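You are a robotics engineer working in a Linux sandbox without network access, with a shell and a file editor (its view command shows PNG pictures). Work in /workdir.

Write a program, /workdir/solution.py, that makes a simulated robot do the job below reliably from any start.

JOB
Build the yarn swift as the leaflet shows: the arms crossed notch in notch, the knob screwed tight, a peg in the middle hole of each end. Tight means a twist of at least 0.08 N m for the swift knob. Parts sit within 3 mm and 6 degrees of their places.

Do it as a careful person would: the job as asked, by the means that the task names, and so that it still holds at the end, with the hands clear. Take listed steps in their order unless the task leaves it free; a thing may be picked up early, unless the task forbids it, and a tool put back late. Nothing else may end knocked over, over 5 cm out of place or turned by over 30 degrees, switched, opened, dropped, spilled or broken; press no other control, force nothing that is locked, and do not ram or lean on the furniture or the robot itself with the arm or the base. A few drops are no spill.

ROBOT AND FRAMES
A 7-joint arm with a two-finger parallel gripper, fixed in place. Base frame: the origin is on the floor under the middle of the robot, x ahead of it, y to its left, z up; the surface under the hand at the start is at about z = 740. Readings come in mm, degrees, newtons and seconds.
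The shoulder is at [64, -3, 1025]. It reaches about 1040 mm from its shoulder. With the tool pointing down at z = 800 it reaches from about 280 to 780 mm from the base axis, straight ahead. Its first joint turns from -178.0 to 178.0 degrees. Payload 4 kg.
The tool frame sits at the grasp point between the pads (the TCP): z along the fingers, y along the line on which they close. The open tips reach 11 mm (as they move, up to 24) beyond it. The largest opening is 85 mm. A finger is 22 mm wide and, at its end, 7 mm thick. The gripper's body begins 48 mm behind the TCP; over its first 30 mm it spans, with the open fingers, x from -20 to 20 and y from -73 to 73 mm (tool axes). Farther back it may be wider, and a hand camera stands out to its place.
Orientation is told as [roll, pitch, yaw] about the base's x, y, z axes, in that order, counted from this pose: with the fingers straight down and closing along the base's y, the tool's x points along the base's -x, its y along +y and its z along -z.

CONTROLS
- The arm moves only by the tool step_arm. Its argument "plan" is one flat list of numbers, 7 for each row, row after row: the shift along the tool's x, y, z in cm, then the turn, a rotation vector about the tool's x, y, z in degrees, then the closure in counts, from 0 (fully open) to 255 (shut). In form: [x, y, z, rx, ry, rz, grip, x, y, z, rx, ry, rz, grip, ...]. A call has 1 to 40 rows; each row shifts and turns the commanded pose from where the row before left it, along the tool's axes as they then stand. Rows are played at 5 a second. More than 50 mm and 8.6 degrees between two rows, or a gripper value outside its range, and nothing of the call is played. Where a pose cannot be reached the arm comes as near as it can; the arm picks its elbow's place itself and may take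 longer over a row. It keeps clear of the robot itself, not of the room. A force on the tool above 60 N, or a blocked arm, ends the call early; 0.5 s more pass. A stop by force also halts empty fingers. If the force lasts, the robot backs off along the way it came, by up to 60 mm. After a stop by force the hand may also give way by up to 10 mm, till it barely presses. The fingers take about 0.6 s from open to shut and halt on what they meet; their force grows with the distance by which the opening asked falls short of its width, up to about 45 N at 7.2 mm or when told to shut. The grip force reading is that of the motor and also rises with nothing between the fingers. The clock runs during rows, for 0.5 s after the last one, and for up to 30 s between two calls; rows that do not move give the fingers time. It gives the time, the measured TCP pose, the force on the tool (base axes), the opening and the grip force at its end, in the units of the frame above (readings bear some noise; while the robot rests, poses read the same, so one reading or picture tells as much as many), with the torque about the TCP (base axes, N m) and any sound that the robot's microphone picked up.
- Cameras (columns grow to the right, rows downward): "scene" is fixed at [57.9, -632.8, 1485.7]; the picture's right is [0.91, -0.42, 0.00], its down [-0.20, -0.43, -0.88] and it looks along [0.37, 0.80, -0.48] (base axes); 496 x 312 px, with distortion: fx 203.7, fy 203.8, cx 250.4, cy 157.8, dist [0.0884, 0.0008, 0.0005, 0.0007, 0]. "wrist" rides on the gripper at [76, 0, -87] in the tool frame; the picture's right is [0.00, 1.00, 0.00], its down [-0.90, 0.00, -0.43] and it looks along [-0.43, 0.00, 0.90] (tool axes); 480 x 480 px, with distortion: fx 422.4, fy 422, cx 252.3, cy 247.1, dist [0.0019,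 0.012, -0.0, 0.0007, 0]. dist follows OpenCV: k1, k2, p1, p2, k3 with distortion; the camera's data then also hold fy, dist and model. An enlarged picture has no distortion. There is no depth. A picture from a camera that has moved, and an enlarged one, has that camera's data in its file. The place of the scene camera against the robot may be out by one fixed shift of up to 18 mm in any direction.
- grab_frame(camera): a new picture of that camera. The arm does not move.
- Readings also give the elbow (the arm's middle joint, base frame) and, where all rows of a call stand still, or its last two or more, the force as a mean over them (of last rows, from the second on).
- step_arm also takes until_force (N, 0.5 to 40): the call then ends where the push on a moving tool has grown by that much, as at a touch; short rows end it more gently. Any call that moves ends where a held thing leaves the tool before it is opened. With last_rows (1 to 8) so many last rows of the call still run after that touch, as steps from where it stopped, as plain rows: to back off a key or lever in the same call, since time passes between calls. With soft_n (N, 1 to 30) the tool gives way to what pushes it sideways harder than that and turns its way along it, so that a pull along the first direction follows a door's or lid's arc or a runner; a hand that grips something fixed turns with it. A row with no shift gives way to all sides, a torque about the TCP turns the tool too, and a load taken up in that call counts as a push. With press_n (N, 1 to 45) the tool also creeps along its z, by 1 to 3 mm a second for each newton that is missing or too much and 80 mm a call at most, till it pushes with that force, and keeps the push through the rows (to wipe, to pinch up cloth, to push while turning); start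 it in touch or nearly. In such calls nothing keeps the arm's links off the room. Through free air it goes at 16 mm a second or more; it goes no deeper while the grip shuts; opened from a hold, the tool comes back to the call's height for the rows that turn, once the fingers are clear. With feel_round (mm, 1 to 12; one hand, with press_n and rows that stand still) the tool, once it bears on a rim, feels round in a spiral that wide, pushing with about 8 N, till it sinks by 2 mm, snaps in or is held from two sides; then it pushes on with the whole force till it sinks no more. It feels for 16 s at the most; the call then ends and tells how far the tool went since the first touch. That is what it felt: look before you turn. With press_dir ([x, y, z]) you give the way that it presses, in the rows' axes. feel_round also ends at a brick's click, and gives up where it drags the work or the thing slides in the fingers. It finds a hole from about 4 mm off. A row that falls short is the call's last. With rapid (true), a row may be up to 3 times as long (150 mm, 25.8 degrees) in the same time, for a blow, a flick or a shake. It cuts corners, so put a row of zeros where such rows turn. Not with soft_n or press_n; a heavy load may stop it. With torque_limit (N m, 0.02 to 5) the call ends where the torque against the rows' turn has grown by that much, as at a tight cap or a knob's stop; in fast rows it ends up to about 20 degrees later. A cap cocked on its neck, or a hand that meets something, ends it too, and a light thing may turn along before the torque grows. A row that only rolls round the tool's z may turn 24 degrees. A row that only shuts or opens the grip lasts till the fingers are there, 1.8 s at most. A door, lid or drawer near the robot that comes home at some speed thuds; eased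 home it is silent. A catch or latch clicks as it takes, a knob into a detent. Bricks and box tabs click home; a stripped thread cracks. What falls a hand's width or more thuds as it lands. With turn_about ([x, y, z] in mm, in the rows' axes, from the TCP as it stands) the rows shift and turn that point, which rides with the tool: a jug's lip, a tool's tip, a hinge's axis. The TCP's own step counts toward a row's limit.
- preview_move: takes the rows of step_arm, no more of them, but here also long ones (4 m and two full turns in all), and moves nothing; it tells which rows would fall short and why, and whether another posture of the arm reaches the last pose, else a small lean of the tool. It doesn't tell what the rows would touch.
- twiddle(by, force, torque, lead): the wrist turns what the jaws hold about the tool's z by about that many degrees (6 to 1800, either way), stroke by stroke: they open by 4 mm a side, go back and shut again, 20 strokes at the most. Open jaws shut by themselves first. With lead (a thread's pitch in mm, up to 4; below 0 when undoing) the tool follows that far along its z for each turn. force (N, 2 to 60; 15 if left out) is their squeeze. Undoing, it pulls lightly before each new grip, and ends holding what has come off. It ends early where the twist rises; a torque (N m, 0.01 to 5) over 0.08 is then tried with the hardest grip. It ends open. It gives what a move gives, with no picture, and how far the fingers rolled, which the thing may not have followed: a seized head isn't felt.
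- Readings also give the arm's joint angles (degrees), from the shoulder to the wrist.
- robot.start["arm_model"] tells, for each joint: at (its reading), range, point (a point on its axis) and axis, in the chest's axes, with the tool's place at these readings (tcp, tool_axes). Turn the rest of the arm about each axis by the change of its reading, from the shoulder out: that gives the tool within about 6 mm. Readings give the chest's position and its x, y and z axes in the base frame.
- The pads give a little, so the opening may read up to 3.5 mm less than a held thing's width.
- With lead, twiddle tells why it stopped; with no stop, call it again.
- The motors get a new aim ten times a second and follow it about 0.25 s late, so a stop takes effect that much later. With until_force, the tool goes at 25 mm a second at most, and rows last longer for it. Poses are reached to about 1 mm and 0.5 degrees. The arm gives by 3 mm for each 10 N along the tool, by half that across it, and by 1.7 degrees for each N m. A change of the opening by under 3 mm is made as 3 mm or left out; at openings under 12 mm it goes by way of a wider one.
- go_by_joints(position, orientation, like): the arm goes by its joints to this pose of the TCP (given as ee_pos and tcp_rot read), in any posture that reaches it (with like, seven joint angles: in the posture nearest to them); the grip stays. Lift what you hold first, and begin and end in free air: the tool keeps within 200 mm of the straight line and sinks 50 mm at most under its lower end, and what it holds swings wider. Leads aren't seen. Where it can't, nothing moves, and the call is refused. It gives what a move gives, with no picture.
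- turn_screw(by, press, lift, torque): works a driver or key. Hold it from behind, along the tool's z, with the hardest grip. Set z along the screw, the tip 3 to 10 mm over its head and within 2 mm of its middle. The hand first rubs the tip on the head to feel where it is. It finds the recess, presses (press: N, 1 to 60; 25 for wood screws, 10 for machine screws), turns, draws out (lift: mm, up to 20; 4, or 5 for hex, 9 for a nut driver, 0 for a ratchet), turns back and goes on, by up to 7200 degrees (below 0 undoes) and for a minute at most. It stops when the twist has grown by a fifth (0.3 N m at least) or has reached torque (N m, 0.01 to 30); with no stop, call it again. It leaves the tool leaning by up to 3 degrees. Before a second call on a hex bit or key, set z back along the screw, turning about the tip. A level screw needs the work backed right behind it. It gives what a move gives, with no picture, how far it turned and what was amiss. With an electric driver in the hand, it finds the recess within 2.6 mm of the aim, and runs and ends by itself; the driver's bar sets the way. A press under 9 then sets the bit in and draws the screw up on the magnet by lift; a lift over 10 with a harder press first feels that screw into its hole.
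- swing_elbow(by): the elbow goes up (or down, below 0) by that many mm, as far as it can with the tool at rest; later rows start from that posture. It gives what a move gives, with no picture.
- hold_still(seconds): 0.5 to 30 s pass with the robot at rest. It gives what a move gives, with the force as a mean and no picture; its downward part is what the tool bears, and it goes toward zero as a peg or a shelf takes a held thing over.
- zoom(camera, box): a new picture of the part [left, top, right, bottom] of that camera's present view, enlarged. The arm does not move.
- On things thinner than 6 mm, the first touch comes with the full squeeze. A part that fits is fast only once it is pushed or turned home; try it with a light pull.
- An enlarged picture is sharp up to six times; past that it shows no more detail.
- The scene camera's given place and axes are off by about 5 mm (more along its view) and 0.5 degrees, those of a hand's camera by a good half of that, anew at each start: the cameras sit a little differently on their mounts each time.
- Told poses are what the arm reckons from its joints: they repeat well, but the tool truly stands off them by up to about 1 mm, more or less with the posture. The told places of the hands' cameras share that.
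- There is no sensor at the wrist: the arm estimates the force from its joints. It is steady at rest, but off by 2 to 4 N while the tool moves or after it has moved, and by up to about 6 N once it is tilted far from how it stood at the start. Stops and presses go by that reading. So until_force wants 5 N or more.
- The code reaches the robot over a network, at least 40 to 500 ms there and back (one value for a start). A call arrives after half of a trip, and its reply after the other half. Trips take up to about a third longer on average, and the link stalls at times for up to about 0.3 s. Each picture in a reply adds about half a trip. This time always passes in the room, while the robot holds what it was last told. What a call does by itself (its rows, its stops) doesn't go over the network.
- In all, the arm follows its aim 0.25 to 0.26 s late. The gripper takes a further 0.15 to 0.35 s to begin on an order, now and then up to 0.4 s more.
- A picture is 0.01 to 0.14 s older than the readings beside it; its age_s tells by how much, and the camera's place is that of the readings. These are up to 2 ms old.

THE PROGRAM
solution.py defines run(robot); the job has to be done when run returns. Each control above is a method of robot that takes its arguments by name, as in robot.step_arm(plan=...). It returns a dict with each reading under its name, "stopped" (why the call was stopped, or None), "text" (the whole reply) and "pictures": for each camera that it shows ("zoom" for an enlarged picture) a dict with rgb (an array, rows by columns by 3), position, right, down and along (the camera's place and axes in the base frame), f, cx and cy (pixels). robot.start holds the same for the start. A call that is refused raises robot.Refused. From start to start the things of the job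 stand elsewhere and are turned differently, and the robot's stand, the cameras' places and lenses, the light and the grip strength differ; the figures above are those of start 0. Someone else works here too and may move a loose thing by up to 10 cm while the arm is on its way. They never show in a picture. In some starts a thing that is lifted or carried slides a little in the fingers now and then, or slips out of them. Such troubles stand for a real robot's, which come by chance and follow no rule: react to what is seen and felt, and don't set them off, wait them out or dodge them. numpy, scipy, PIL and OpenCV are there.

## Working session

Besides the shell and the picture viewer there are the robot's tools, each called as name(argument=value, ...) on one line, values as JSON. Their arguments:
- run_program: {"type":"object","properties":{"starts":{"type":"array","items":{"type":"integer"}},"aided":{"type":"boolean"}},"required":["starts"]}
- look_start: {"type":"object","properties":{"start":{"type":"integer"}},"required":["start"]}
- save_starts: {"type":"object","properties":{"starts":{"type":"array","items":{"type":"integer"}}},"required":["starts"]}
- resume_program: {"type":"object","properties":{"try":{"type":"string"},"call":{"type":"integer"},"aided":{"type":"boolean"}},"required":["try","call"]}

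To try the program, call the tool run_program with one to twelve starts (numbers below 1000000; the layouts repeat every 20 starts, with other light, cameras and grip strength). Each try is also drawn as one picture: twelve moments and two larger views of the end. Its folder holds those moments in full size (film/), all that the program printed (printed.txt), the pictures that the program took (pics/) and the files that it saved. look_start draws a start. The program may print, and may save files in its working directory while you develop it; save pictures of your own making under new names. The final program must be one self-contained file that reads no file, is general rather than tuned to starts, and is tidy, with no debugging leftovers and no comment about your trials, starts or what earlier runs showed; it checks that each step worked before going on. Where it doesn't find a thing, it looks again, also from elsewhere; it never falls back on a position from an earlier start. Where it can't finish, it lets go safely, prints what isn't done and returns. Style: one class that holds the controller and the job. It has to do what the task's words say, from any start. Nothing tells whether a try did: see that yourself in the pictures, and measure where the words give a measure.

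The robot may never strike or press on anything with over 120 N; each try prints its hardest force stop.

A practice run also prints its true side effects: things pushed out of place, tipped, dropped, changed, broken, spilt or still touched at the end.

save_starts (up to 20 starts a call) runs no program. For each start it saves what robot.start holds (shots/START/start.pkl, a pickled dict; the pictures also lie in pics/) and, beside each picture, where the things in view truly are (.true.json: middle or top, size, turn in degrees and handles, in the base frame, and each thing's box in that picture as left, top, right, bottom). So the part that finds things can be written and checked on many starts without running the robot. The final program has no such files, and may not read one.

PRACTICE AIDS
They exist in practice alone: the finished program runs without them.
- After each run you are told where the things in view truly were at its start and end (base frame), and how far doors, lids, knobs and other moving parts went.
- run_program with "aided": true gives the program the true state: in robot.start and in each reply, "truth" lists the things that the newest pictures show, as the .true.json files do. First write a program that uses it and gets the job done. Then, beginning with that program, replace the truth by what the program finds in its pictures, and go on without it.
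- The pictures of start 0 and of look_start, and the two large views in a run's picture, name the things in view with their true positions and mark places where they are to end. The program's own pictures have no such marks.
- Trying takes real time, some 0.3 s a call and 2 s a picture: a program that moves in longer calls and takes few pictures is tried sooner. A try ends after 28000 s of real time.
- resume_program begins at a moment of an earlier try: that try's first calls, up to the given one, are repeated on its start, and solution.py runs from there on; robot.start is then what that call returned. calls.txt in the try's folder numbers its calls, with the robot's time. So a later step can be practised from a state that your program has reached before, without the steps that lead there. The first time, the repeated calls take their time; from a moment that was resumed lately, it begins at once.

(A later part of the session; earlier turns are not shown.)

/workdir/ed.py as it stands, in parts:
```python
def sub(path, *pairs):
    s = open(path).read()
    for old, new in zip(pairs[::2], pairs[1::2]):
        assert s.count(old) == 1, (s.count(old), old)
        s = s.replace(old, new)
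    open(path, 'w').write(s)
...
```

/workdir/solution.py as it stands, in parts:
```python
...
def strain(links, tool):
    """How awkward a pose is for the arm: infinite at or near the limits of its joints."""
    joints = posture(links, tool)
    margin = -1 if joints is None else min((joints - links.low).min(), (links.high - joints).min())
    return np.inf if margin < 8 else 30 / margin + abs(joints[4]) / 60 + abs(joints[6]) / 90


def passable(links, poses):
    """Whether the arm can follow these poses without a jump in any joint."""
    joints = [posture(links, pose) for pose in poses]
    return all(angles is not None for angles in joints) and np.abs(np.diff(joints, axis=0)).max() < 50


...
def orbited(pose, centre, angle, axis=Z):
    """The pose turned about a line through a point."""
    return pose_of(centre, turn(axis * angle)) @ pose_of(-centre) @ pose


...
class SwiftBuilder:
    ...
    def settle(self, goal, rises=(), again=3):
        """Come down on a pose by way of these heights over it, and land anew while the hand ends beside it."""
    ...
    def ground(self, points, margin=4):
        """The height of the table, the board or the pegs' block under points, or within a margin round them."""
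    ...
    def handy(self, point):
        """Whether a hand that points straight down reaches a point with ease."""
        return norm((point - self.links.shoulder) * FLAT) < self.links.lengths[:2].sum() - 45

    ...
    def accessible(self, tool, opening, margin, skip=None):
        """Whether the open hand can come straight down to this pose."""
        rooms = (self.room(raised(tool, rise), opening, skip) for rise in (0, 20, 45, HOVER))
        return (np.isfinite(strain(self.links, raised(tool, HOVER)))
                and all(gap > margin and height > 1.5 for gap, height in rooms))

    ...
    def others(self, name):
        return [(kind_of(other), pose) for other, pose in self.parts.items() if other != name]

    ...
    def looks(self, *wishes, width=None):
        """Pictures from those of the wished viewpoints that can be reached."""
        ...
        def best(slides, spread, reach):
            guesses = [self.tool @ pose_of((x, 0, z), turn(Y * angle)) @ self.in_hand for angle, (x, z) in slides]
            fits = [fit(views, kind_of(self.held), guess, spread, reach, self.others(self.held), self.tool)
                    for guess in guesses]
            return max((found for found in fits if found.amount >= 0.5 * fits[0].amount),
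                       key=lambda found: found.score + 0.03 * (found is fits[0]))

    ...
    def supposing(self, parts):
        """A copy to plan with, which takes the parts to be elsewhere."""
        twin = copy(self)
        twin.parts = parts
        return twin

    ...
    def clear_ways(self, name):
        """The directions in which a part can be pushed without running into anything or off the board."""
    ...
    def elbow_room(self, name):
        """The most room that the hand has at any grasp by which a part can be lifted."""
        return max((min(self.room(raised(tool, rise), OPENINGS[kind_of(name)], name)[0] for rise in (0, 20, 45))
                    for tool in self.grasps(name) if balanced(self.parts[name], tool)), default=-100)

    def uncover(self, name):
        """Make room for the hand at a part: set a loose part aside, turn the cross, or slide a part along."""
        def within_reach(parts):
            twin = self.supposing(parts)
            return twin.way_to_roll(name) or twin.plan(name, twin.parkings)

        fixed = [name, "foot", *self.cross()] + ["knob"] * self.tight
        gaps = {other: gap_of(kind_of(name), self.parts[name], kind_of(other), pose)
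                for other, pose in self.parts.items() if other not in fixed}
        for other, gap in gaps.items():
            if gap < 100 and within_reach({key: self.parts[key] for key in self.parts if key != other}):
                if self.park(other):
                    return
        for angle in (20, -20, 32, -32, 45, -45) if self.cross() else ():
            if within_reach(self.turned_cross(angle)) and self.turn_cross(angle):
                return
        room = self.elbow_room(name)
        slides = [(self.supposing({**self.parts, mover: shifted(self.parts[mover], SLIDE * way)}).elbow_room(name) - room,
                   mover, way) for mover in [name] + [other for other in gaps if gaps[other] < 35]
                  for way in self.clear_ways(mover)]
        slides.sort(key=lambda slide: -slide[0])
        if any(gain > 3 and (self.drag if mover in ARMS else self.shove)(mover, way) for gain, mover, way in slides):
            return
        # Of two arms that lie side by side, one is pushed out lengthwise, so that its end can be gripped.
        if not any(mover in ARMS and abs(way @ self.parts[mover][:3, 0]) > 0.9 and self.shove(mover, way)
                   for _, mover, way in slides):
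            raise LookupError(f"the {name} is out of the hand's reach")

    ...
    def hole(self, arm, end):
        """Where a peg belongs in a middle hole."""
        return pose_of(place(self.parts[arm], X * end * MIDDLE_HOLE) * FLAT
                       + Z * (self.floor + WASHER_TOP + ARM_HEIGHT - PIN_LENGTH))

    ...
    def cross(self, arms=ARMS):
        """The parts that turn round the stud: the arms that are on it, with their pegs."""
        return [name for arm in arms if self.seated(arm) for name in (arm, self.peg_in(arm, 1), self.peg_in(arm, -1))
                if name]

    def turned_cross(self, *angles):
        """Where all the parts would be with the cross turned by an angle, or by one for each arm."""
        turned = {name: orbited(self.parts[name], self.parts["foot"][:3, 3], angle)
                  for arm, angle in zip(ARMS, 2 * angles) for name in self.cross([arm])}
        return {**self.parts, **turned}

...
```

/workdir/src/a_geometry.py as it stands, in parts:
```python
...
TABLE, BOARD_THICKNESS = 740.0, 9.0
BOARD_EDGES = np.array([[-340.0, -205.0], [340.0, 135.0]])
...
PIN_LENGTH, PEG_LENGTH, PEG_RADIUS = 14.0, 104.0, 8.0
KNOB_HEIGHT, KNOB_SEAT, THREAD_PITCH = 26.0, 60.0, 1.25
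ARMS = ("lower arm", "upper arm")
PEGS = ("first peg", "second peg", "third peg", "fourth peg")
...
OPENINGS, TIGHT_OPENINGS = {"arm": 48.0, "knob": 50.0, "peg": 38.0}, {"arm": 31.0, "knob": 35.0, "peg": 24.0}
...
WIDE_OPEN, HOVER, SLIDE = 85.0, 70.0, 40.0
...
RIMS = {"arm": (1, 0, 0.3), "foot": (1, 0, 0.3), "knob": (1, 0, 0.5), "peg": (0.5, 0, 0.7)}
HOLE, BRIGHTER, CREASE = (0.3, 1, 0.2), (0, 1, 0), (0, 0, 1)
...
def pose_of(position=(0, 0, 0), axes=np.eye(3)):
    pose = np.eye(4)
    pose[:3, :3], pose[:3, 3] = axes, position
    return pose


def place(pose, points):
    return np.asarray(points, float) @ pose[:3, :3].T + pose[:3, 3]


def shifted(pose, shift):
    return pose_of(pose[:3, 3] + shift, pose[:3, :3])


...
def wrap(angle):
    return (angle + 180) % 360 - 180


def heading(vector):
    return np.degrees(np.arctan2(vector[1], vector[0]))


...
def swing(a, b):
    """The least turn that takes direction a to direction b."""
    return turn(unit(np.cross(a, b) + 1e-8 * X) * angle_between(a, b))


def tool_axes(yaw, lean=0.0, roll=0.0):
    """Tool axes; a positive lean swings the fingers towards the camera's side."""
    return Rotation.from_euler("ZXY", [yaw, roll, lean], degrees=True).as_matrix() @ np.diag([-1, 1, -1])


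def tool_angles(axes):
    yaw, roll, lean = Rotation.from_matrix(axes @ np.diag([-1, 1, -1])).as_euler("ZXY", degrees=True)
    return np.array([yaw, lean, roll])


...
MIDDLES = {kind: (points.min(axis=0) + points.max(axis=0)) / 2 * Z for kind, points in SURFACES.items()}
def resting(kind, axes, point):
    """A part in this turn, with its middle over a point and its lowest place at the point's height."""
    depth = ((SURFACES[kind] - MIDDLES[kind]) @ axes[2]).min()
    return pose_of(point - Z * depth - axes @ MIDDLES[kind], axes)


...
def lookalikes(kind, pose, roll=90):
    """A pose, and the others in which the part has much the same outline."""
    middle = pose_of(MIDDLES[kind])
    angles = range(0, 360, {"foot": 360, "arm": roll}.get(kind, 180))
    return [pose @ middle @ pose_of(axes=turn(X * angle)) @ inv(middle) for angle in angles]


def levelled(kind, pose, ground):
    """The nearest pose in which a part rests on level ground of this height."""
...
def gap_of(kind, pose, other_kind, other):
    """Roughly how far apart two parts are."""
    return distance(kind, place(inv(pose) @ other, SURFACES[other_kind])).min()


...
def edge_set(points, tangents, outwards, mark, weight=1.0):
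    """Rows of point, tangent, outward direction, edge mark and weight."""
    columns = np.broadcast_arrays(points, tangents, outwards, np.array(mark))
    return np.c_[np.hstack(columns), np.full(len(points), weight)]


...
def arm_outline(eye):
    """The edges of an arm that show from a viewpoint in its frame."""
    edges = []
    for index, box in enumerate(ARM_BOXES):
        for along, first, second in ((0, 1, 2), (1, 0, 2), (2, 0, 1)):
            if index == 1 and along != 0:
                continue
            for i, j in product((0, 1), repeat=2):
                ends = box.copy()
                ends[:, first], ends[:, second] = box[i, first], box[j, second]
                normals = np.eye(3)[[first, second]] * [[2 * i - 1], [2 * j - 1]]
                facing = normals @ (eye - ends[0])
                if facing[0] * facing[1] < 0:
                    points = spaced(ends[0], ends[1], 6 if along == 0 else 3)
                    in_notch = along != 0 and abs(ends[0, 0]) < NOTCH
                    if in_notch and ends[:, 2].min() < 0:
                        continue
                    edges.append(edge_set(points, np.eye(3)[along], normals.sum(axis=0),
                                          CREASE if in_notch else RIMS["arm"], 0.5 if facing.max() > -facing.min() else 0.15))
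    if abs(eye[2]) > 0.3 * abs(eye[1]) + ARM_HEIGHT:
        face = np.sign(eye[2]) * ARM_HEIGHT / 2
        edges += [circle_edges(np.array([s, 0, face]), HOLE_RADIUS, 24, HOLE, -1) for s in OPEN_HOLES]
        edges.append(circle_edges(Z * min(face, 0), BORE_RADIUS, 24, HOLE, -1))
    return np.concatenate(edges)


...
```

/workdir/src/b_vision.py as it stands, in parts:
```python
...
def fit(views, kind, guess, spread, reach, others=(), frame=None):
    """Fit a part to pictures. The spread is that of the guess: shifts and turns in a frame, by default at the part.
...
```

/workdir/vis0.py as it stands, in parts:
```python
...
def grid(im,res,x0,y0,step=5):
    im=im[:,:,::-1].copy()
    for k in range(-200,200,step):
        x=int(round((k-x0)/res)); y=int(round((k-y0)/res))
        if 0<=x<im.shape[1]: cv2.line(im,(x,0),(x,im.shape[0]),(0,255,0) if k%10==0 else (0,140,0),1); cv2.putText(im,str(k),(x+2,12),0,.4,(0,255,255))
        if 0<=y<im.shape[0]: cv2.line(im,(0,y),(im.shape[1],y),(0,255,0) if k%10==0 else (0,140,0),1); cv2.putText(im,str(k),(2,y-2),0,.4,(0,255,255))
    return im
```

```bash
cd /workdir; sed -n 850,1257p src/d_job.py
```

```text
        for angle in (20, -20, 32, -32, 45, -45) if self.cross() else ():
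            if within_reach(self.turned_cross(angle)) and self.turn_cross(angle):
                return
        room = self.elbow_room(name)
        slides = [(self.supposing({**self.parts, mover: shifted(self.parts[mover], SLIDE * way)}).elbow_room(name) - room,
                   mover, way) for mover in [name] + [other for other in gaps if gaps[other] < 35]
                  for way in self.clear_ways(mover)]
        slides.sort(key=lambda slide: -slide[0])
        if any(gain > 3 and (self.drag if mover in ARMS else self.shove)(mover, way) for gain, mover, way in slides):
            return
        # Of two arms that lie side by side, one is pushed out lengthwise, so that its end can be gripped.
        if not any(mover in ARMS and abs(way @ self.parts[mover][:3, 0]) > 0.9 and self.shove(mover, way)
                   for _, mover, way in slides):
            raise LookupError(f"the {name} is out of the hand's reach")

    def take(self, name, goals):
        """Grasp a part so that it can be brought to one of its goals, first righting or uncovering it if need be."""
        def workable(_, tool):
            (x, y, z), (least, most) = self.top_side(name) @ tool[:3, :3], WORKING_LEANS[kind_of(name)]
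            square = abs(y) < 0.1 and least < np.degrees(np.arctan2(x, -z)) < most
            return goals(tool) if square and balanced(self.parts[name], tool) else []

        for _ in range(16):
            if self.grasp(name, workable):
                return
            if not (self.tip(name) or self.park(name) or self.roll_peg(name)):
                self.uncover(name)
        raise RuntimeError(f"the {name} cannot be held as it must")

    def fetch(self, name, goals):
        """Pick a part up, and tell the goal to bring it to."""
        self.take(name, goals)
        self.lift()
        goal = self.delivery(name, self.tool, goals(self.tool))
        if goal is None:
            raise RuntimeError(f"the {name} cannot be brought to its place")
        return goal

    # ------------------------------------------------------------ the swift

    def seat(self, name):
        """Where an arm or the knob belongs: centred on the part under it."""
        if name == "knob":
            return pose_of(self.parts["foot"][:3, 3] * FLAT + Z * (self.floor + KNOB_SEAT))
        if name == "lower arm":
            under, axes = self.parts["foot"], self.board[:3, :3]
        else:
            under = self.parts["lower arm"]
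            axes = turn(Z * (heading(under[:3, 0]) + 90)) @ turn(X * 180)
        return pose_of(under[:3, 3] * FLAT + Z * (self.floor + WASHER_TOP + ARM_HEIGHT / 2), axes)

    def seated(self, name):
        if not {name, "foot", "lower arm"} <= self.parts.keys():
            return False
        pose, seat = self.parts[name], self.seat(name)
        crossed = name != "upper arm" or self.seated("lower arm") and abs(pose[:3, 0] @ seat[:3, 1]) < 0.1
        return norm(pose[:3, 3] - seat[:3, 3]) < 3 and angle_between(pose[:3, 2], seat[:3, 2]) < 6 and crossed

    def skew(self, name):
        """How far an arm is turned from the board's direction."""
        return wrap(2 * (heading(self.parts[name][:3, 0]) - heading(self.board[:3, 0]))) / 2

    def hole(self, arm, end):
        """Where a peg belongs in a middle hole."""
        return pose_of(place(self.parts[arm], X * end * MIDDLE_HOLE) * FLAT
                       + Z * (self.floor + WASHER_TOP + ARM_HEIGHT - PIN_LENGTH))

    def peg_in(self, arm, end):
        """The peg that stands in a middle hole, if there is one."""
        if not self.seated(arm):
            return None
        hole = self.hole(arm, end)
        return next((name for name in PEGS if name in self.parts and norm(self.parts[name][:3, 3] - hole[:3, 3]) < 5
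                     and angle_between(self.parts[name][:3, 2], hole[:3, 2]) < 6), None)

    def cross(self, arms=ARMS):
        """The parts that turn round the stud: the arms that are on it, with their pegs."""
        return [name for arm in arms if self.seated(arm) for name in (arm, self.peg_in(arm, 1), self.peg_in(arm, -1))
                if name]

    def turned_cross(self, *angles):
        """Where all the parts would be with the cross turned by an angle, or by one for each arm."""
        turned = {name: orbited(self.parts[name], self.parts["foot"][:3, 3], angle)
                  for arm, angle in zip(ARMS, 2 * angles) for name in self.cross([arm])}
        return {**self.parts, **turned}

    def track_cross(self, arm, views, reach, turns=(0,)):
        """Follow the turn of the cross by one of its arms. Gives that arm as seen, tipped or not; None if it is not."""
        pose = self.parts[arm]
        found = max((fit(views, "arm", orbited(pose, pose[:3, 3], angle), (1, 1, 0.05, 1.5, 1.5, 3), reach, self.others(arm))
                     for angle in turns), key=lambda found: found.score * (found.amount > 12))
        if found.score < GOOD_FIT or found.amount <= 12:
            return None
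        lags = [wrap(4 * (heading(found.pose[:3, 0]) - heading(self.parts.get(name, pose)[:3, 0]))) / 4 for name in ARMS]
        self.parts = self.turned_cross(*[lag - (name != arm) * np.clip(lag, -NOTCH_PLAY, NOTCH_PLAY)
                                         for name, lag in zip(ARMS, lags)])
        return found.pose

    def turn_cross(self, angle):
        """Lead the cross round between loosely open fingers; False where there is no room for that."""
        before, members, centre = self.parts, self.cross(), self.parts["foot"][:3, 3]
        loose = [(kind_of(name), pose) for name, pose in before.items() if name not in ("foot", *members)
                 and norm((pose[:3, 3] - centre) * FLAT) > 5]
        arms = [name for name in members if name in ARMS]
        stages = [self.supposing(self.turned_cross(share * angle)) for share in np.linspace(0, 1, 7)]
        gaps = [min((gap_of("arm", stage.parts[arm], *other) for arm, other in product(arms, loose)), default=100)
                for stage in stages]
        if min(gaps) < min(gaps[0], 4) - 1:
            return False
        choices = [(arm, pose_of(place(before[arm], 85 * end * X) + 17 * Z, tool_axes(heading(before[arm][:3, 0]) + yaw)))
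                   for arm, end, yaw in product(arms, (1, -1), (0, 180))]
        for arm, tool in sorted(choices, key=lambda choice: strain(self.links, choice[1])):
            arc = [orbited(tool, centre, step) for step in np.linspace(0, angle + np.copysign(1.3, angle), 3 + int(abs(angle)))]
            if passable(self.links, arc) and all(stage.accessible(orbited(tool, centre, share * angle), OPENINGS["arm"], 5)
                                                 for share, stage in zip(np.linspace(0, 1, 7), stages)):
                break
        else:
            return False
        self.set_opening(OPENINGS["arm"])
        self.travel(raised(tool, HOVER))
        if not self.feel_to(tool):
            raise RuntimeError(f"something is in the way beside the {arm}")
        self.set_opening(ARM_WIDTH + 4)
        self.follow([self.aim] + arc, until_force=10)
        self.set_opening(OPENINGS["arm"])
        self.rise(HOVER)
        self.parts = self.turned_cross(angle)
        if self.track_cross(arm, [self.look()], 8, (0, 4, -4)) is None:
            raise RuntimeError("the cross did not turn as it should")
        return True

    # ------------------------------------------------------------ the job

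    def make_way(self):
        """Move the knob aside if the cross would cover it."""
        reach = np.abs(place(inv(self.seat("lower arm")), self.parts["knob"][:3, 3])[:2])
        if reach.min() < 55 and reach.max() < ARM_LENGTH / 2 + 50:
            self.park("knob")

    def sight_stud(self):
        """Measure the held part, the foot, and the arm that is to be crossed, from just beside the stud."""
        view = self.look()
        self.check_hold([view])
        if not self.refit("foot", [view], (1.5, 1.5, 0.02, 0.02, 0.02, 0.01), 3):
            raise RuntimeError("the foot is not where it was")
        if self.held == "upper arm":
            turned = [self.turned_cross(angle)["lower arm"] for angle in (3, -3)]
            if not self.refit("lower arm", [view], (1.5, 1.5, 0.02, 0.02, 0.02, 1), 3, turned):
                raise RuntimeError("the lower arm is not where it was")

    def fit_arm(self, name):
        """Put an arm on the stud: the lower one along the board, the upper one across it, notch in notch."""
        def goals(_=None):
            return spun(self.seat(name), Z, 180)

        def seating(rise):
            return raised(min(goals(), key=lambda goal: gap_between(goal, chosen)[1]) @ inv(self.in_hand), rise)

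        def above(rise):
            return self.tool[2, 3] > seating(rise)[2, 3]

        chosen, stud = self.fetch(name, goals), STUD_TOP - WASHER_TOP
        for _ in range(4):
            beside = 45 * seating(0)[:3, 1] * FLAT
            self.travel(shifted(seating(stud + 20), beside * np.sign(beside @ (self.tool - seating(0))[:3, 3])))
            self.sight_stud()
            self.travel(seating(stud + 16))
            self.settle(seating(stud + 2), (5, 2.5))
            self.feel_to(seating(0.3), 1.5, 6)
            # The arm may catch on the stud's tip, on its shoulder and on the edges of the notch.
            for _ in range(3):
                if above(5):
                    self.follow([self.aim] * 2, press_n=6, feel_round=2)
            if not above(ARM_HEIGHT / 2 + 3):
                break
            self.rise(seating(stud + 20)[2, 3] - self.tool[2, 3], 3)
        else:
            raise RuntimeError(f"the {name} does not go on the stud")
        view = self.release()
        guesses = [raised(onto_axis(self.parts[name], self.seat(name)), rise) for rise in (0, ARM_HEIGHT / 2)]
        if not (self.refit(name, [view], (1.5, 1.5, 2, 1, 1, 1.5), 3, guesses) and self.seated(name)):
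            raise RuntimeError(f"the {name} does not sit on the stud")
        self.parts[name] = onto_axis(self.parts[name], self.seat(name))
        self.refit(name, [view], (1, 1, 0.02, 0.02, 0.02, 1), 2)
        self.handled = None

    def roll(self, angle, **options):
        return self.follow([self.aim @ pose_of(axes=turn(Z * share * angle))
                            for share in np.linspace(0, 1, 2 + abs(angle) // 12)], **options)

    def start_thread(self):
        """Bring the held knob onto the stud, turn it back and then forward; False where its thread does not take."""
        axes = tool_axes(heading(self.links.shoulder - self.seat("knob")[:3, 3]) + 30)

        def seating(rise):
            return pose_of(self.seat("knob")[:3, 3] + Z * rise - axes @ self.in_hand[:3, 3], axes)

        stud = STUD_TOP - KNOB_SEAT
        self.travel(shifted(seating(stud + 25), -45 * axes[:, 0]))
        self.sight_stud()
        if angle_between(self.in_hand[:3, 2], -Z) > 2.5 or norm(self.in_hand[:2, 3]) > 1.5:
            return False
        self.travel(seating(stud + 16))
        self.settle(seating(stud + 2), (5, 2.5))
        self.feel_to(seating(stud - 4), 1, 6)
        self.follow([self.aim] * 3, press_n=4)
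        self.roll(-120, press_n=4)
        self.roll(280, press_n=4)
        return self.tool[2, 3] < seating(stud - 3.5)[2, 3] or not self.feel_to(raised(self.aim, 25), 2)

    def tighten(self):
        """Screw the knob down till the twist rises, centring the hand on it between the turns."""
        self.held = None
        for _ in range(8):
            left = self.parts["knob"][2, 3] - self.seat("knob")[2, 3]
            angle = float(np.clip(left / THREAD_PITCH * 360 + 180, 360, 720))
            stopped = self.note(self.robot.twiddle(by=angle, force=15, torque=KNOB_TORQUE, lead=THREAD_PITCH))
            self.set_opening(OPENINGS["knob"])
            guesses = [raised(self.seat("knob"), max(0, left - drop)) for drop in (0, 2.5, 5)]
            if not self.refit("knob", [self.look()], (1, 1, 3, 0.1, 0.1, 0.01), 3, guesses):
                break
            if stopped and "torque" in stopped and self.seated("knob"):
                self.tight = True
                break
            self.settle(pose_of(self.parts["knob"][:3, 3] + Z * KNOB_HEIGHT, tool_axes(tool_angles(self.tool[:3, :3])[0])))
        self.rise(HOVER)
        if not self.tight:
            raise RuntimeError("the knob did not come tight")
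        self.handled = None

    def fit_knob(self):
        """Start the knob on the thread, unless it is on it already, and tighten it."""
        def goals(_):
            return spun(onto_axis(self.parts["knob"], self.seat("knob")), Z, 90)

        for _ in range(5):
            offset = (self.parts["knob"] - self.seat("knob"))[:3, 3]
            if norm(offset * FLAT) < 3 and offset[2] < STUD_TOP - KNOB_SEAT - 3:
                self.parts["knob"] = raised(self.seat("knob"), offset[2])
                self.take("knob", goals)
                return self.tighten()
            self.fetch("knob", goals)
            if self.start_thread():
                return self.tighten()
            self.put_down()
        raise RuntimeError("the knob does not go on the stud")

    def spare_peg(self):
        """A peg that is in no hole yet: one that stands if there is one, and the nearest to the foot."""
        spare = [name for name in PEGS if name not in self.cross()]
        if not self.parts.keys() & spare:
            self.find(spare[0])
        return min(self.parts.keys() & spare, key=lambda name: (
            tilt_of(self.parts[name]) > 18, norm((self.parts[name] - self.parts["foot"])[:2, 3])))

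    def sight_hole(self, arm, end, height):
        """Where the mouth of a hole is. The peg at this height over it is measured too, unless its shadow is near."""
        views = [self.look(), self.look(place(self.hole(arm, end), Z * PIN_LENGTH), 115)]
        if height > PEG_STEP:
            self.check_hold(views)
        reach = 3 if height < PIN_LENGTH else 8
        seen = self.track_cross(arm, views, reach, (0, reach / 2, -reach / 2))
        if seen is None:
            raise RuntimeError(f"the {arm} is not where it was")
        return place(seen, (end * MIDDLE_HOLE, 0, np.copysign(ARM_HEIGHT / 2, seen[2, 2])))

    def lower_peg(self, arm, end, entry, slack):
        """Land the held peg over its hole and step it straight down. Gives its miss where it has to land anew.

        The joints stick anywhere within half a millimetre of their aim, but stay there while the hand only sinks.
        A peg that rubs tips the cross too lightly to be felt, so the hand stops to look after each step.
        """
        heights, levels = np.arange(-PEG_DEPTH, 7, PEG_STEP)[::-1], []
        top, aside = raised(entry, heights[0] + PEG_STEP), np.cross(Z, unit(entry[:3, 3] - self.links.shoulder))
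        self.follow(line(self.aim, shifted(top, 3 * aside), 8) + [top, raised(entry, heights[0])], gain=0)
        for height in heights[1:]:
            self.move(raised(entry, height), gain=0)
            mouth = self.sight_hole(arm, end, height)
            outward = unit((mouth - self.parts[arm][:3, 3]) * FLAT)
            miss = self.parts[self.held][:3, 3] - (mouth + PEG_OUTSET * outward + height * Z)
            if height > 0:
                if max(abs(miss @ outward), abs(miss @ np.cross(Z, outward)) / 1.6) > slack * (1 + len(levels) / 2):
                    return miss
                levels.append(mouth[2])
                entry = raised(entry, -miss[2] / len(levels))
            elif mouth[2] < np.median(levels) - TIP_LIMIT or norm(miss * FLAT) > 1.5:
                self.move(shifted(entry, PEG_STEP * Z + 2 * PEG_OUTSET * outward), 1, gain=0)
                return miss * FLAT
        return None

    def insert_peg(self, arm, end, goal):
        """Bring the held peg upright over its hole, and lower it in. The aim follows the mean of the misses."""
        def upright():
            return onto_axis(tool @ self.in_hand, pose_of(mouth)) @ inv(self.in_hand)

        tool, mouth = goal @ inv(self.in_hand), place(self.hole(arm, end), Z * PIN_LENGTH)
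        for _ in range(3):
            self.travel(raised(upright(), 20))
            mouth = self.sight_hole(arm, end, 20)
            entry = upright()
            for count in range(1, 20):
                miss = self.lower_peg(arm, end, entry, PEG_SLACK * (1 + count / 12))
                if miss is None:
                    return
                if count > 2 and norm(miss * FLAT) > 1.5:
                    break
                entry = shifted(entry, -miss / min(count, 4))
        raise RuntimeError(f"the {self.held} does not go into its hole")

    def fit_peg(self, arm, end):
        """Stand a peg in a middle hole. The camera sees best with the hand across the arm, next best in line with it."""
        def goals(tool):
            upright = onto_axis(self.parts[name], self.hole(arm, end))
            angle = heading(self.parts[arm][:3, 0]) - heading((upright @ inv(self.parts[name]) @ tool)[:3, 1])
            ways = spun(orbited(upright, upright[:3, 3], angle), Z, 90)
            return ways[::2] if self.delivery(name, tool, ways[::2]) is not None else ways[1::2]

        name = self.spare_peg()
        goal = self.fetch(name, goals)
        self.insert_peg(arm, end, goal)
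        view = self.release()
        self.track_cross(arm, [view], 5)
        self.parts[name] = self.hole(arm, end)
        if not self.refit(name, [view], (2, 2, 3, 2, 2, 0.01), 4) or self.peg_in(arm, end) != name:
            raise RuntimeError(f"the {name} does not stand in its hole")
        self.parts[name], self.handled = self.hole(arm, end), None
        if self.heard_fall:
            raise RuntimeError("something was heard to fall")

    def square_cross(self):
        """Turn the cross back to the board's direction if it has been spun."""
        for _ in range(4):
            skew = self.skew("lower arm")
            if abs(skew) < SKEW_LIMIT or not self.turn_cross(np.clip(-skew, -45, 45)):
                return

    def undone(self):
        """What the job still lacks, by what was last seen."""
        lacks = [f"the {name} is not on the stud" for name in ARMS if not self.seated(name)]
        if not (self.tight and self.seated("knob")):
            lacks.append("the knob is not tight")
        if self.seated("lower arm") and abs(self.skew("lower arm")) > SKEW_LIMIT + 1:
            lacks.append("the cross stands askew")
        empty = sum(not self.peg_in(*hole) for hole in HOLES)
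        return lacks + [f"no peg stands in {empty} of the middle holes"] * (empty > 0)

    def build(self):
        """Take the leaflet's steps in their order, leaving out those that are done."""
        if not self.surveyed:
            self.survey()
        for name in ("foot", *ARMS, "knob"):
            if name not in self.parts:
                self.find(name)
        if not self.seated("lower arm"):
            self.make_way()
        for name in ARMS:
            if not self.seated(name):
                self.fit_arm(name)
        if not (self.tight and self.seated("knob")):
            self.fit_knob()
        self.square_cross()
        # The upper arm barely balances a single peg, so it gets both of its own first, beginning at its far end.
        for arm in reversed(ARMS):
            for end in sorted((1, -1), key=lambda end: -self.behind(self.hole(arm, end)[:3, 3])):
                if not self.peg_in(arm, end):
                    self.fit_peg(arm, end)
        self.square_cross()
        self.look_round()

    def let_go(self):
        """Set down whatever is held, and rise clear with the hand open."""
        try:
            if self.held:
                self.put_down()
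        except (RuntimeError, LookupError):
            if self.held:
                self.feel_to(raised(self.tool, -self.room(self.tool, self.opening, self.held, self.in_hand)[1]))
        self.held = None
        self.set_opening(max(self.opening, OPENINGS["peg"]))
        self.unwind()
        self.set_opening(WIDE_OPEN)

    def run(self):
        self.unwind()
        troubled = False
        for _ in range(12):
            try:
                if troubled:
                    self.let_go()
                    if self.surveyed:
                        self.look_round()
                troubled = False
                self.build()
                if not self.undone():
                    break
            except (RuntimeError, self.robot.Refused) as trouble:
                print(f"Trying again, as {trouble}.")
                troubled = True
            except LookupError as trouble:
                print(f"Giving up, as {trouble}.")
                break
        self.let_go()
        lacks = self.undone()
        print("Not done: " + "; ".join(lacks) + "." if lacks else "The swift is built.")


def run(robot):
    SwiftBuilder(robot).run()
```

```bash
cd /workdir; cp -r src src_073; awk 'length>120 {print FILENAME":"FNR": "$0}' src/*.py; cat ed.py; cat debug.py | head -80; cat h_none.py
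```

```text
src/a_geometry.py:279:                                           CREASE if in_notch else RIMS["arm"], 0.5 if facing.max() > -facing.min() else 0.15))
src/b_vision.py:133:             trust = weight * clarity / (1 + ((errors + slopes @ step) / (softness * noise)) ** 2) ** 2 / (2 * noise) ** 2
src/b_vision.py:142:     """The camera's pose in the tool frame and the height of the board, from level parts seen in several turns of the hand.
src/b_vision.py:174:     covered = cv2.resize(cv2.dilate(np.uint8(covered), np.ones((3, 3))), grid.shape[:2], interpolation=cv2.INTER_NEAREST)
src/b_vision.py:255:         gx, gy = (cv2.Sobel(cv2.GaussianBlur(colours, (0, 0), 1), -1, *order, scale=1 / 8) for order in ((1, 0), (0, 1)))
src/b_vision.py:289:     """The pose of a peg that lies or leans anyhow near a point: the best of many fits, each begun near the best so far."""
src/d_job.py:200:         heights = np.where(((local > BOARD_EDGES[0] - margin) & (local < BOARD_EDGES[1] + margin)).all(axis=-1), self.floor, TABLE)
src/d_job.py:211:         ends = [place(self.parts[name], Z * height) for name in PEGS if name in self.parts for height in (0, PEG_LENGTH)]
src/d_job.py:219:         """How far the hand, with a part in it, is from the other parts and the leaflet, and how high over the ground."""
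src/d_job.py:361:         return all(norm(middle - place(other, MIDDLES[kind])) > 12 or kind == "arm" and abs(pose[:3, 0] @ other[:3, 0]) < 0.9
src/d_job.py:372:         """Fits from each guess, the best first. More outline counts for more; in two views a part must rest on something."""
src/d_job.py:478:         views = list(self.looks((target, 330, 0, 25), (target, 290, 80, 0), (target, 230, 0, 12), (target, 290, -80, 0)))
src/d_job.py:494:                 self.parts[name], *others = [levelled(kind, pose, self.floor) for pose in lookalikes(kind, self.parts[name])]
src/d_job.py:519:         """Check that every part is where it is thought to be; find those that are not, and one whose handling failed."""
src/d_job.py:569:             tool = shifted(tool, up / up[2] * max(0, (np.maximum(self.ground(corners), bottom) + 2.5 - corners[:, 2]).max()))
src/d_job.py:660:         spots = product((0, 50, -30), (-115, -145, -170, -183)) if kind == "arm" else product((105, -105, 150, -150), (-70, 75))
src/d_job.py:661:         poses = [resting(kind, axes, spot) for spot in place(self.board, [(x, y, 0.3) for x, y in spots]) if self.handy(spot)]
src/d_job.py:675:             level = min((swing(top, np.cross(way, tool[:3, 1])) for way in (Z, -Z)), key=lambda axes: axes[2] @ tool[:3, 2])
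src/d_job.py:854:         slides = [(self.supposing({**self.parts, mover: shifted(self.parts[mover], SLIDE * way)}).elbow_room(name) - room,
src/d_job.py:939:         found = max((fit(views, "arm", orbited(pose, pose[:3, 3], angle), (1, 1, 0.05, 1.5, 1.5, 3), reach, self.others(arm))
src/d_job.py:943:         lags = [wrap(4 * (heading(found.pose[:3, 0]) - heading(self.parts.get(name, pose)[:3, 0]))) / 4 for name in ARMS]
src/d_job.py:959:         choices = [(arm, pose_of(place(before[arm], 85 * end * X) + 17 * Z, tool_axes(heading(before[arm][:3, 0]) + yaw)))
src/d_job.py:962:             arc = [orbited(tool, centre, step) for step in np.linspace(0, angle + np.copysign(1.3, angle), 3 + int(abs(angle)))]
src/d_job.py:963:             if passable(self.links, arc) and all(stage.accessible(orbited(tool, centre, share * angle), OPENINGS["arm"], 5)
src/d_job.py:1074:             self.settle(pose_of(self.parts["knob"][:3, 3] + Z * KNOB_HEIGHT, tool_axes(tool_angles(self.tool[:3, :3])[0])))
src/d_job.py:1160:         """Stand a peg in a middle hole. The camera sees best with the hand across the arm, next best in line with it."""
def sub(path, *pairs):
    s = open(path).read()
    for old, new in zip(pairs[::2], pairs[1::2]):
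        assert s.count(old) == 1, (s.count(old), old)
        s = s.replace(old, new)
    open(path, 'w').write(s)
def method(name, new, path='/workdir/src/d_job.py'):
    import re
    s = open(path).read()
    m = re.search(r'^( *)def %s\(' % name, s, re.M); ind = m.group(1)
    e = re.compile(r'^\n+(?= {0,%d}\S)' % len(ind), re.M).search(s, m.end())
    end = e.start() if e else len(s)
    s = s[:m.start()] + (new.strip('\n') + '\n' if new else '') + s[end + (0 if new else 1):]
    open(path, 'w').write(s)
J = '/workdir/src/d_job.py'


# ================================================================ development wrapper
import pickle as _pk, time as _tm, traceback as _tb
np.set_printoptions(precision=2, suppress=True, linewidth=220)
_out = open('log.txt', 'w'); _views = []; _st = {'depth': 0, 'clock': 0, 'truth': None, 'n': 0}
def _log(*a): print('%6.1f' % _st['clock'], ' ' * _st['depth'], *a, file=_out, flush=True)
def _fmt(x):
    if isinstance(x, np.ndarray) and x.shape == (4, 4): return '<%s|%s>' % (' '.join('%.1f' % v for v in x[:3, 3]), ' '.join('%.1f' % v for v in tool_angles(x[:3, :3])))
    if isinstance(x, (str, int, float, bool, np.bool_)) or x is None: return str(x)
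    return '.'
def _part(p): return '%s ax %s h %.1f' % (p[:3, 3], p[:3, 2] * 57.3, heading(p[:3, 0]))
def _truth(name, p):
    k = kind_of(name); m = place(p, MIDDLES[k])
    T = [t for t in _st['truth'] or [] if 'swift ' + k == t['name']]
    if not T: return ''
    t = min(T, key=lambda t: norm(m - t['centre']) + (5 * abs(t['tilt'] - tilt_of(p)) / 180))
    return 'err %s tilt %s yaw %s' % ((m - t['centre']).round(1), t['tilt'], t['yaw'])
def _wrap(n):
    f = getattr(SwiftBuilder, n)
    def g(self, *a, **k):
        _log(n, *[_fmt(x) for x in a]); _st['depth'] += 1
        try: r = f(self, *a, **k)
        except Exception as e:
            _st['depth'] -= 1
            if not getattr(e, '_seen', 0): _log('!!', n, repr(e), '' if isinstance(e, (RuntimeError,)) else _tb.format_exc()); e._seen = 1
            raise
        _st['depth'] -= 1
        if n in ('feel_to', 'settle'): _log('  =', r, difference(self.tool, a[0]), 'F', self.force)
        elif n == 'check_hold': _log('  in hand', self.in_hand[:3, 3], self.in_hand[:3, 2] * 57.3, 'sc %.2f' % _st['fit'].score, 'w', self.opening, _truth(self.held, self.parts[self.held]))
        elif n == 'calibrate_camera': _log('  mount', self.mount[:3, 3], self.floor)
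        elif n in ('confirm', 'refit'): _log('  =', r, 'sc %.2f n %.0f' % (_st['fit'].score, _st['fit'].amount), *([_part(self.parts[a[0]]), _truth(a[0], self.parts[a[0]])] if a[0] in self.parts else []))
        elif n == 'sight_hole':
            u = unit((r - self.parts[a[0]][:3, 3]) * FLAT); d = self.parts[self.held][:3, 3] - r
            _log('  PEG rel r %.2f t %.2f z %.2f mouth z %.2f sc %.2f' % (d @ u, d @ np.cross(Z, u), d[2], r[2] - self.floor - 58, _st['fit'].score), [min(t['tilt'], 180 - t['tilt']) for t in _st['truth'] or [] if t['name'] == 'swift arm'])
        elif r is not None: _log('  =', _fmt(r))
        return r
    setattr(SwiftBuilder, n, g)
for _n in ('survey find confirm find_pegs calibrate_camera look_round grasp plan lift release put_down park fit_arm fit_knob fit_peg start_thread tighten '
           'tip roll_peg drag shove sight_hole insert_peg lower_peg uncover turn_cross take feel_to settle check_hold refit unwind let_go').split() + globals().get('MORE', []):
    if hasattr(SwiftBuilder, _n): _wrap(_n)
_fit = fit
def fit(*a, **k):
    r = _fit(*a, **k); _st['fit'] = r; return r
_rough = SwiftBuilder.rough_fits
def _r(self, name, views, guesses, *a):
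    r = _rough(self, name, views, guesses, *a)
    if r: _st['fit'] = r[0]; _log('rough', name, len(views), ' '.join('%.2f' % f.score for f in r[:4]), _part(r[0].pose))
    return r
SwiftBuilder.rough_fits = _r
_note = SwiftBuilder.note
def _n2(self, reply):
    _st['clock'] = reply.get('clock', 0); _st['truth'] = reply.get('truth') or _st['truth']
    if reply.get('stopped') or reply.get('heard'): _log('STOP', (reply.get('stopped') or '').split(';')[0], reply.get('heard'), reply['ee_pos'], reply['ft_force'], reply.get('fingers rolled', ''))
    if _st['clock'] > globals().get('LIMIT', 1500): raise SystemError('too long')
    return _note(self, reply)
SwiftBuilder.note = _n2
def _look(self, point=None, width=None):
    if width is None: d = self.robot.grab_frame(camera='wrist'); p = d['pictures']['wrist']
    else:
        whole = make_view(self.robot.start["pictures"]["wrist"], self.tool, self.opening, self.mount)
        d = self.robot.zoom(camera='wrist', box=box_round(whole, point, width)); p = d['pictures']['zoom']
    _st['truth'] = d.get('truth') or _st['truth']
    _views.append(dict(picture=dict(p, rgb=None if _st.get('bare') else cv2.imencode('.png', np.uint8(p['rgb']))[1]), tool=self.tool, opening=self.opening, mount=self.mount, parts=dict(self.parts), held=self.held,
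                       in_hand=self.in_hand, truth=_st['truth'], floor=self.floor, board=self.board, block=self.block, tight=self.tight, clock=_st['clock']))
    _log('LOOK', len(_views) - 1, _fmt(self.tool), width or '')
    return make_view(p, self.tool, self.opening, self.mount)
SwiftBuilder.look = _look
def run(robot):
    try:
        if 'STATE' in globals():
            import base64
            S = _pk.loads(base64.b64decode(STATE)); st = robot.start
            st['arm_model'] = S.pop('model'); st['chest position'] = S.pop('chest')
            st["pictures"] = {**robot.grab_frame(camera="wrist")["pictures"], **robot.grab_frame(camera="scene")["pictures"]}
            b = SwiftBuilder(robot); b.__dict__.update(S); b.surveyed = b.calibrated = True
            b.asked = 0 if b.held else b.opening; b.note(st)
        else: b = SwiftBuilder(robot)
        if 'HOOK' in globals() and HOOK(b): return
        b.run()
LIMIT = 1600
```

```bash
cd /workdir; cat > /tmp/e.py <<'EOF'
from ed import *
A='/workdir/src/a_geometry.py'; B='/workdir/src/b_vision.py'
sub(A,
'''                    edges.append(edge_set(points, np.eye(3)[along], normals.sum(axis=0),
                                          CREASE if in_notch else RIMS["arm"], 0.5 if facing.max() > -facing.min() else 0.15))
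''','''                    mark, weight = CREASE if in_notch else RIMS["arm"], 0.5 if facing.sum() > 0 else 0.15
                    edges.append(edge_set(points, np.eye(3)[along], normals.sum(axis=0), mark, weight))
''')
sub(B,
'''            trust = weight * clarity / (1 + ((errors + slopes @ step) / (softness * noise)) ** 2) ** 2 / (2 * noise) ** 2
''','''            strays = (errors + slopes @ step) / (softness * noise)
            trust = weight * clarity / (2 * noise * (1 + strays ** 2)) ** 2
''',
'''    """The camera's pose in the tool frame and the height of the board, from level parts seen in several turns of the hand.
''','''    """The camera's pose in the tool frame and the board's height, from level parts seen in several turns of the hand.
''',
'''    covered = cv2.resize(cv2.dilate(np.uint8(covered), np.ones((3, 3))), grid.shape[:2], interpolation=cv2.INTER_NEAREST)
''','''    covered = cv2.dilate(np.uint8(covered), np.ones((3, 3)))
    covered = cv2.resize(covered, grid.shape[:2], interpolation=cv2.INTER_NEAREST)
''',
'''        gx, gy = (cv2.Sobel(cv2.GaussianBlur(colours, (0, 0), 1), -1, *order, scale=1 / 8) for order in ((1, 0), (0, 1)))
''','''        smooth = cv2.GaussianBlur(colours, (0, 0), 1)
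        gx, gy = (cv2.Sobel(smooth, -1, *order, scale=1 / 8) for order in ((1, 0), (0, 1)))
''',
'''    """The pose of a peg that lies or leans anyhow near a point: the best of many fits, each begun near the best so far."""
''','''    """The pose of a peg that lies or leans anyhow near a point: the best of many fits, each begun near the last best."""
'''.replace('The pose of a peg that lies or leans anyhow near a point','The pose of a peg that leans anyhow near a point'))
sub(J,
'''        heights = np.where(((local > BOARD_EDGES[0] - margin) & (local < BOARD_EDGES[1] + margin)).all(axis=-1), self.floor, TABLE)
''','''        on_board = ((local > BOARD_EDGES[0] - margin) & (local < BOARD_EDGES[1] + margin)).all(axis=-1)
        heights = np.where(on_board, self.floor, TABLE)
''',
'''        ends = [place(self.parts[name], Z * height) for name in PEGS if name in self.parts for height in (0, PEG_LENGTH)]
''','''        ends = [end for name in self.parts.keys() & PEGS for end in place(self.parts[name], [0 * Z, PEG_LENGTH * Z])]
''',
'''        """How far the hand, with a part in it, is from the other parts and the leaflet, and how high over the ground."""
''','''        """How far the hand and its load are from the other parts and the leaflet, and how high over the ground."""
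''',
'''        return all(norm(middle - place(other, MIDDLES[kind])) > 12 or kind == "arm" and abs(pose[:3, 0] @ other[:3, 0]) < 0.9
                   for other_kind, other in self.others(name) if other_kind == kind)
''','''        return all(norm(middle - place(other, MIDDLES[kind])) > 12
                   or kind == "arm" and abs(pose[:3, 0] @ other[:3, 0]) < 0.9
                   for other_kind, other in self.others(name) if other_kind == kind)
''',
'''        """Fits from each guess, the best first. More outline counts for more; in two views a part must rest on something."""
''','''        """Fits from each guess, the best first. More outline counts for more, and so does resting on something."""
''',
'''        views = list(self.looks((target, 330, 0, 25), (target, 290, 80, 0), (target, 230, 0, 12), (target, 290, -80, 0)))
''','''        wishes = (330, 0, 25), (290, 80, 0), (230, 0, 12), (290, -80, 0)
        views = list(self.looks(*[(target, *wish) for wish in wishes]))
''',
'''                self.parts[name], *others = [levelled(kind, pose, self.floor) for pose in lookalikes(kind, self.parts[name])]
''','''                self.parts[name], *others = [levelled(kind, pose, self.floor)
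                                             for pose in lookalikes(kind, self.parts[name])]
''',
'''        """Check that every part is where it is thought to be; find those that are not, and one whose handling failed."""
''','''        """Check that each part is where it is thought to be; find any that is not, or whose handling failed."""
''',
'''            tool = shifted(tool, up / up[2] * max(0, (np.maximum(self.ground(corners), bottom) + 2.5 - corners[:, 2]).max()))
''','''            lack = (np.maximum(self.ground(corners), bottom) + 2.5 - corners[:, 2]).max()
            tool = shifted(tool, up / up[2] * max(0, lack))
''',
'''        spots = product((0, 50, -30), (-115, -145, -170, -183)) if kind == "arm" else product((105, -105, 150, -150), (-70, 75))
        poses = [resting(kind, axes, spot) for spot in place(self.board, [(x, y, 0.3) for x, y in spots]) if self.handy(spot)]
''','''        grid = ((0, 50, -30), (-115, -145, -170, -183)) if kind == "arm" else ((105, -105, 150, -150), (-70, 75))
        spots = place(self.board, list(product(*grid, [0.3])))
        poses = [resting(kind, axes, spot) for spot in spots if self.handy(spot)]
''',
'''            level = min((swing(top, np.cross(way, tool[:3, 1])) for way in (Z, -Z)), key=lambda axes: axes[2] @ tool[:3, 2])
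''','''            level = min((swing(top, np.cross(way, tool[:3, 1])) for way in (Z, -Z)),
                        key=lambda axes: axes[2] @ tool[:3, 2])
''',
'''        room = self.elbow_room(name)
        slides = [(self.supposing({**self.parts, mover: shifted(self.parts[mover], SLIDE * way)}).elbow_room(name) - room,
                   mover, way) for mover in [name] + [other for other in gaps if gaps[other] < 35]
                  for way in self.clear_ways(mover)]
        slides.sort(key=lambda slide: -slide[0])
''','''        room, movers = self.elbow_room(name), [name] + [other for other in gaps if gaps[other] < 35]
        slides = [(room_after(mover, way) - room, mover, way) for mover in movers for way in self.clear_ways(mover)]
        slides.sort(key=lambda slide: -slide[0])
''',
'''        fixed = [name, "foot", *self.cross()] + ["knob"] * self.tight
''','''        def room_after(mover, way):
            return self.supposing({**self.parts, mover: shifted(self.parts[mover], SLIDE * way)}).elbow_room(name)

        fixed = [name, "foot", *self.cross()] + ["knob"] * self.tight
''',
'''        pose = self.parts[arm]
        found = max((fit(views, "arm", orbited(pose, pose[:3, 3], angle), (1, 1, 0.05, 1.5, 1.5, 3), reach, self.others(arm))
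''','''        pose, spread = self.parts[arm], (1, 1, 0.05, 1.5, 1.5, 3)
        found = max((fit(views, "arm", orbited(pose, pose[:3, 3], angle), spread, reach, self.others(arm))
''',
'''        lags = [wrap(4 * (heading(found.pose[:3, 0]) - heading(self.parts.get(name, pose)[:3, 0]))) / 4 for name in ARMS]
''','''        lags = [wrap(4 * (heading(found.pose[:3, 0]) - heading(self.parts.get(name, pose)[:3, 0]))) / 4
                for name in ARMS]
''',
'''        stages = [self.supposing(self.turned_cross(share * angle)) for share in np.linspace(0, 1, 7)]
        gaps = [min((gap_of("arm", stage.parts[arm], *other) for arm, other in product(arms, loose)), default=100)
                for stage in stages]
''','''        stages = [(step, self.supposing(self.turned_cross(step))) for step in np.linspace(0, angle, 7)]
        gaps = [min((gap_of("arm", stage.parts[arm], *other) for arm, other in product(arms, loose)), default=100)
                for _, stage in stages]
''',
'''        choices = [(arm, pose_of(place(before[arm], 85 * end * X) + 17 * Z, tool_axes(heading(before[arm][:3, 0]) + yaw)))
                   for arm, end, yaw in product(arms, (1, -1), (0, 180))]
        for arm, tool in sorted(choices, key=lambda choice: strain(self.links, choice[1])):
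            arc = [orbited(tool, centre, step) for step in np.linspace(0, angle + np.copysign(1.3, angle), 3 + int(abs(angle)))]
            if passable(self.links, arc) and all(stage.accessible(orbited(tool, centre, share * angle), OPENINGS["arm"], 5)
                                                 for share, stage in zip(np.linspace(0, 1, 7), stages)):
''','''        choices = [(arm, pose_of(place(before[arm], 85 * end * X) + 17 * Z, tool_axes(heading(way * before[arm][:3, 0]))))
                   for arm, end, way in product(arms, (1, -1), (1, -1))]
        steps = np.linspace(0, angle + np.copysign(1.3, angle), 3 + int(abs(angle)))
        for arm, tool in sorted(choices, key=lambda choice: strain(self.links, choice[1])):
            arc = [orbited(tool, centre, step) for step in steps]
            if passable(self.links, arc) and all(stage.accessible(orbited(tool, centre, step), OPENINGS["arm"], 5)
                                                 for step, stage in stages):
'''.replace('''        choices = [(arm, pose_of(place(before[arm], 85 * end * X) + 17 * Z, tool_axes(heading(way * before[arm][:3, 0]))))
                   for arm, end, way in product(arms, (1, -1), (1, -1))]
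''','''        choices = [(arm, pose_of(place(before[arm], 85 * end * X) + 17 * Z, tool_axes(heading(before[arm]) + yaw)))
                   for arm, end, yaw in product(arms, (1, -1), (0, 180))]
''').replace('''        choices = [(arm, pose_of(place(before[arm], 85 * end * X) + 17 * Z, tool_axes(heading(before[arm]) + yaw)))
                   for arm, end, yaw in product(arms, (1, -1), (0, 180))]
''','''        choices = [(arm, pose_of(place(before[arm], 85 * end * X) + 17 * Z,
                                 tool_axes(heading(before[arm][:3, 0]) + yaw)))
                   for arm, end, yaw in product(arms, (1, -1), (0, 180))]
'''),
'''            self.settle(pose_of(self.parts["knob"][:3, 3] + Z * KNOB_HEIGHT, tool_axes(tool_angles(self.tool[:3, :3])[0])))
''','''            upright = tool_axes(tool_angles(self.tool[:3, :3])[0])
            self.settle(pose_of(self.parts["knob"][:3, 3] + Z * KNOB_HEIGHT, upright))
''',
'''        """Stand a peg in a middle hole. The camera sees best with the hand across the arm, next best in line with it."""
''','''        """Stand a peg in a middle hole. The camera sees best with the hand across the arm, next best along it."""
''')
EOF
PYTHONPATH=. python /tmp/e.py; awk 'length>120 {print FILENAME":"FNR": "$0}' src/*.py; ./build.sh final; python - <<'EOF'
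import re
s=open('/workdir/solution.py').read()
names=set(re.findall(r'\b[A-Z][A-Z_]{2,}\b', s))
print([n for n in names if len(re.findall(r'\b%s\b'%n,s))<2])
print([n for n in re.findall(r'def (\w+)\(', s) if len(re.findall(r'\b%s\b'%n,s))<2])
EOF
tail -20 debug.py; cat lg.sh
```

```text
['INTER_NEAREST', 'TCP', 'INTER_CUBIC', 'BORDER_REPLICATE']
['__init__']
    _views.append(dict(picture=dict(p, rgb=None if _st.get('bare') else cv2.imencode('.png', np.uint8(p['rgb']))[1]), tool=self.tool, opening=self.opening, mount=self.mount, parts=dict(self.parts), held=self.held,
                       in_hand=self.in_hand, truth=_st['truth'], floor=self.floor, board=self.board, block=self.block, tight=self.tight, clock=_st['clock']))
    _log('LOOK', len(_views) - 1, _fmt(self.tool), width or '')
    return make_view(p, self.tool, self.opening, self.mount)
SwiftBuilder.look = _look
def run(robot):
    try:
        if 'STATE' in globals():
            import base64
            S = _pk.loads(base64.b64decode(STATE)); st = robot.start
            st['arm_model'] = S.pop('model'); st['chest position'] = S.pop('chest')
            st["pictures"] = {**robot.grab_frame(camera="wrist")["pictures"], **robot.grab_frame(camera="scene")["pictures"]}
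            b = SwiftBuilder(robot); b.__dict__.update(S); b.surveyed = b.calibrated = True
            b.asked = 0 if b.held else b.opening; b.note(st)
        else: b = SwiftBuilder(robot)
        if 'HOOK' in globals() and HOOK(b): return
        b.run()
    except Exception: _log(_tb.format_exc()); print('CRASH')
    finally:
        _pk.dump(dict(views=_views, model=robot.start['arm_model'], chest=robot.start['chest position']), open('views.pkl', 'wb')); _log('cpu', _tm.process_time())
#!/bin/bash
# compact log: lg.sh RUN [from] [to]
f=$(ls -d runs/$1*/log.txt | head -1)
awk -v a=${2:-0} -v b=${3:-9999} '$1+0>=a && $1+0<=b || $1 !~ /^[0-9.]+$/' $f | grep -v "rough\|LOOK\|refit \|check_hold\|feel_to\|settle\|= None\|plan \|sight_hole\|PEG rel\|= \.$\|= True$\|= False$\|= True \[\|  grasp \|unwind\|confirm \|take \|changed by as much\|^ *[0-9.]* *lift" | grep -v "^  *File\|^  *try: r\|~^^\|^  *raise\|^LookupError\|^$" | sed 's/  */ /g; s/ ax / /; s/ h / h/' | cut -c1-${4:-140}
```

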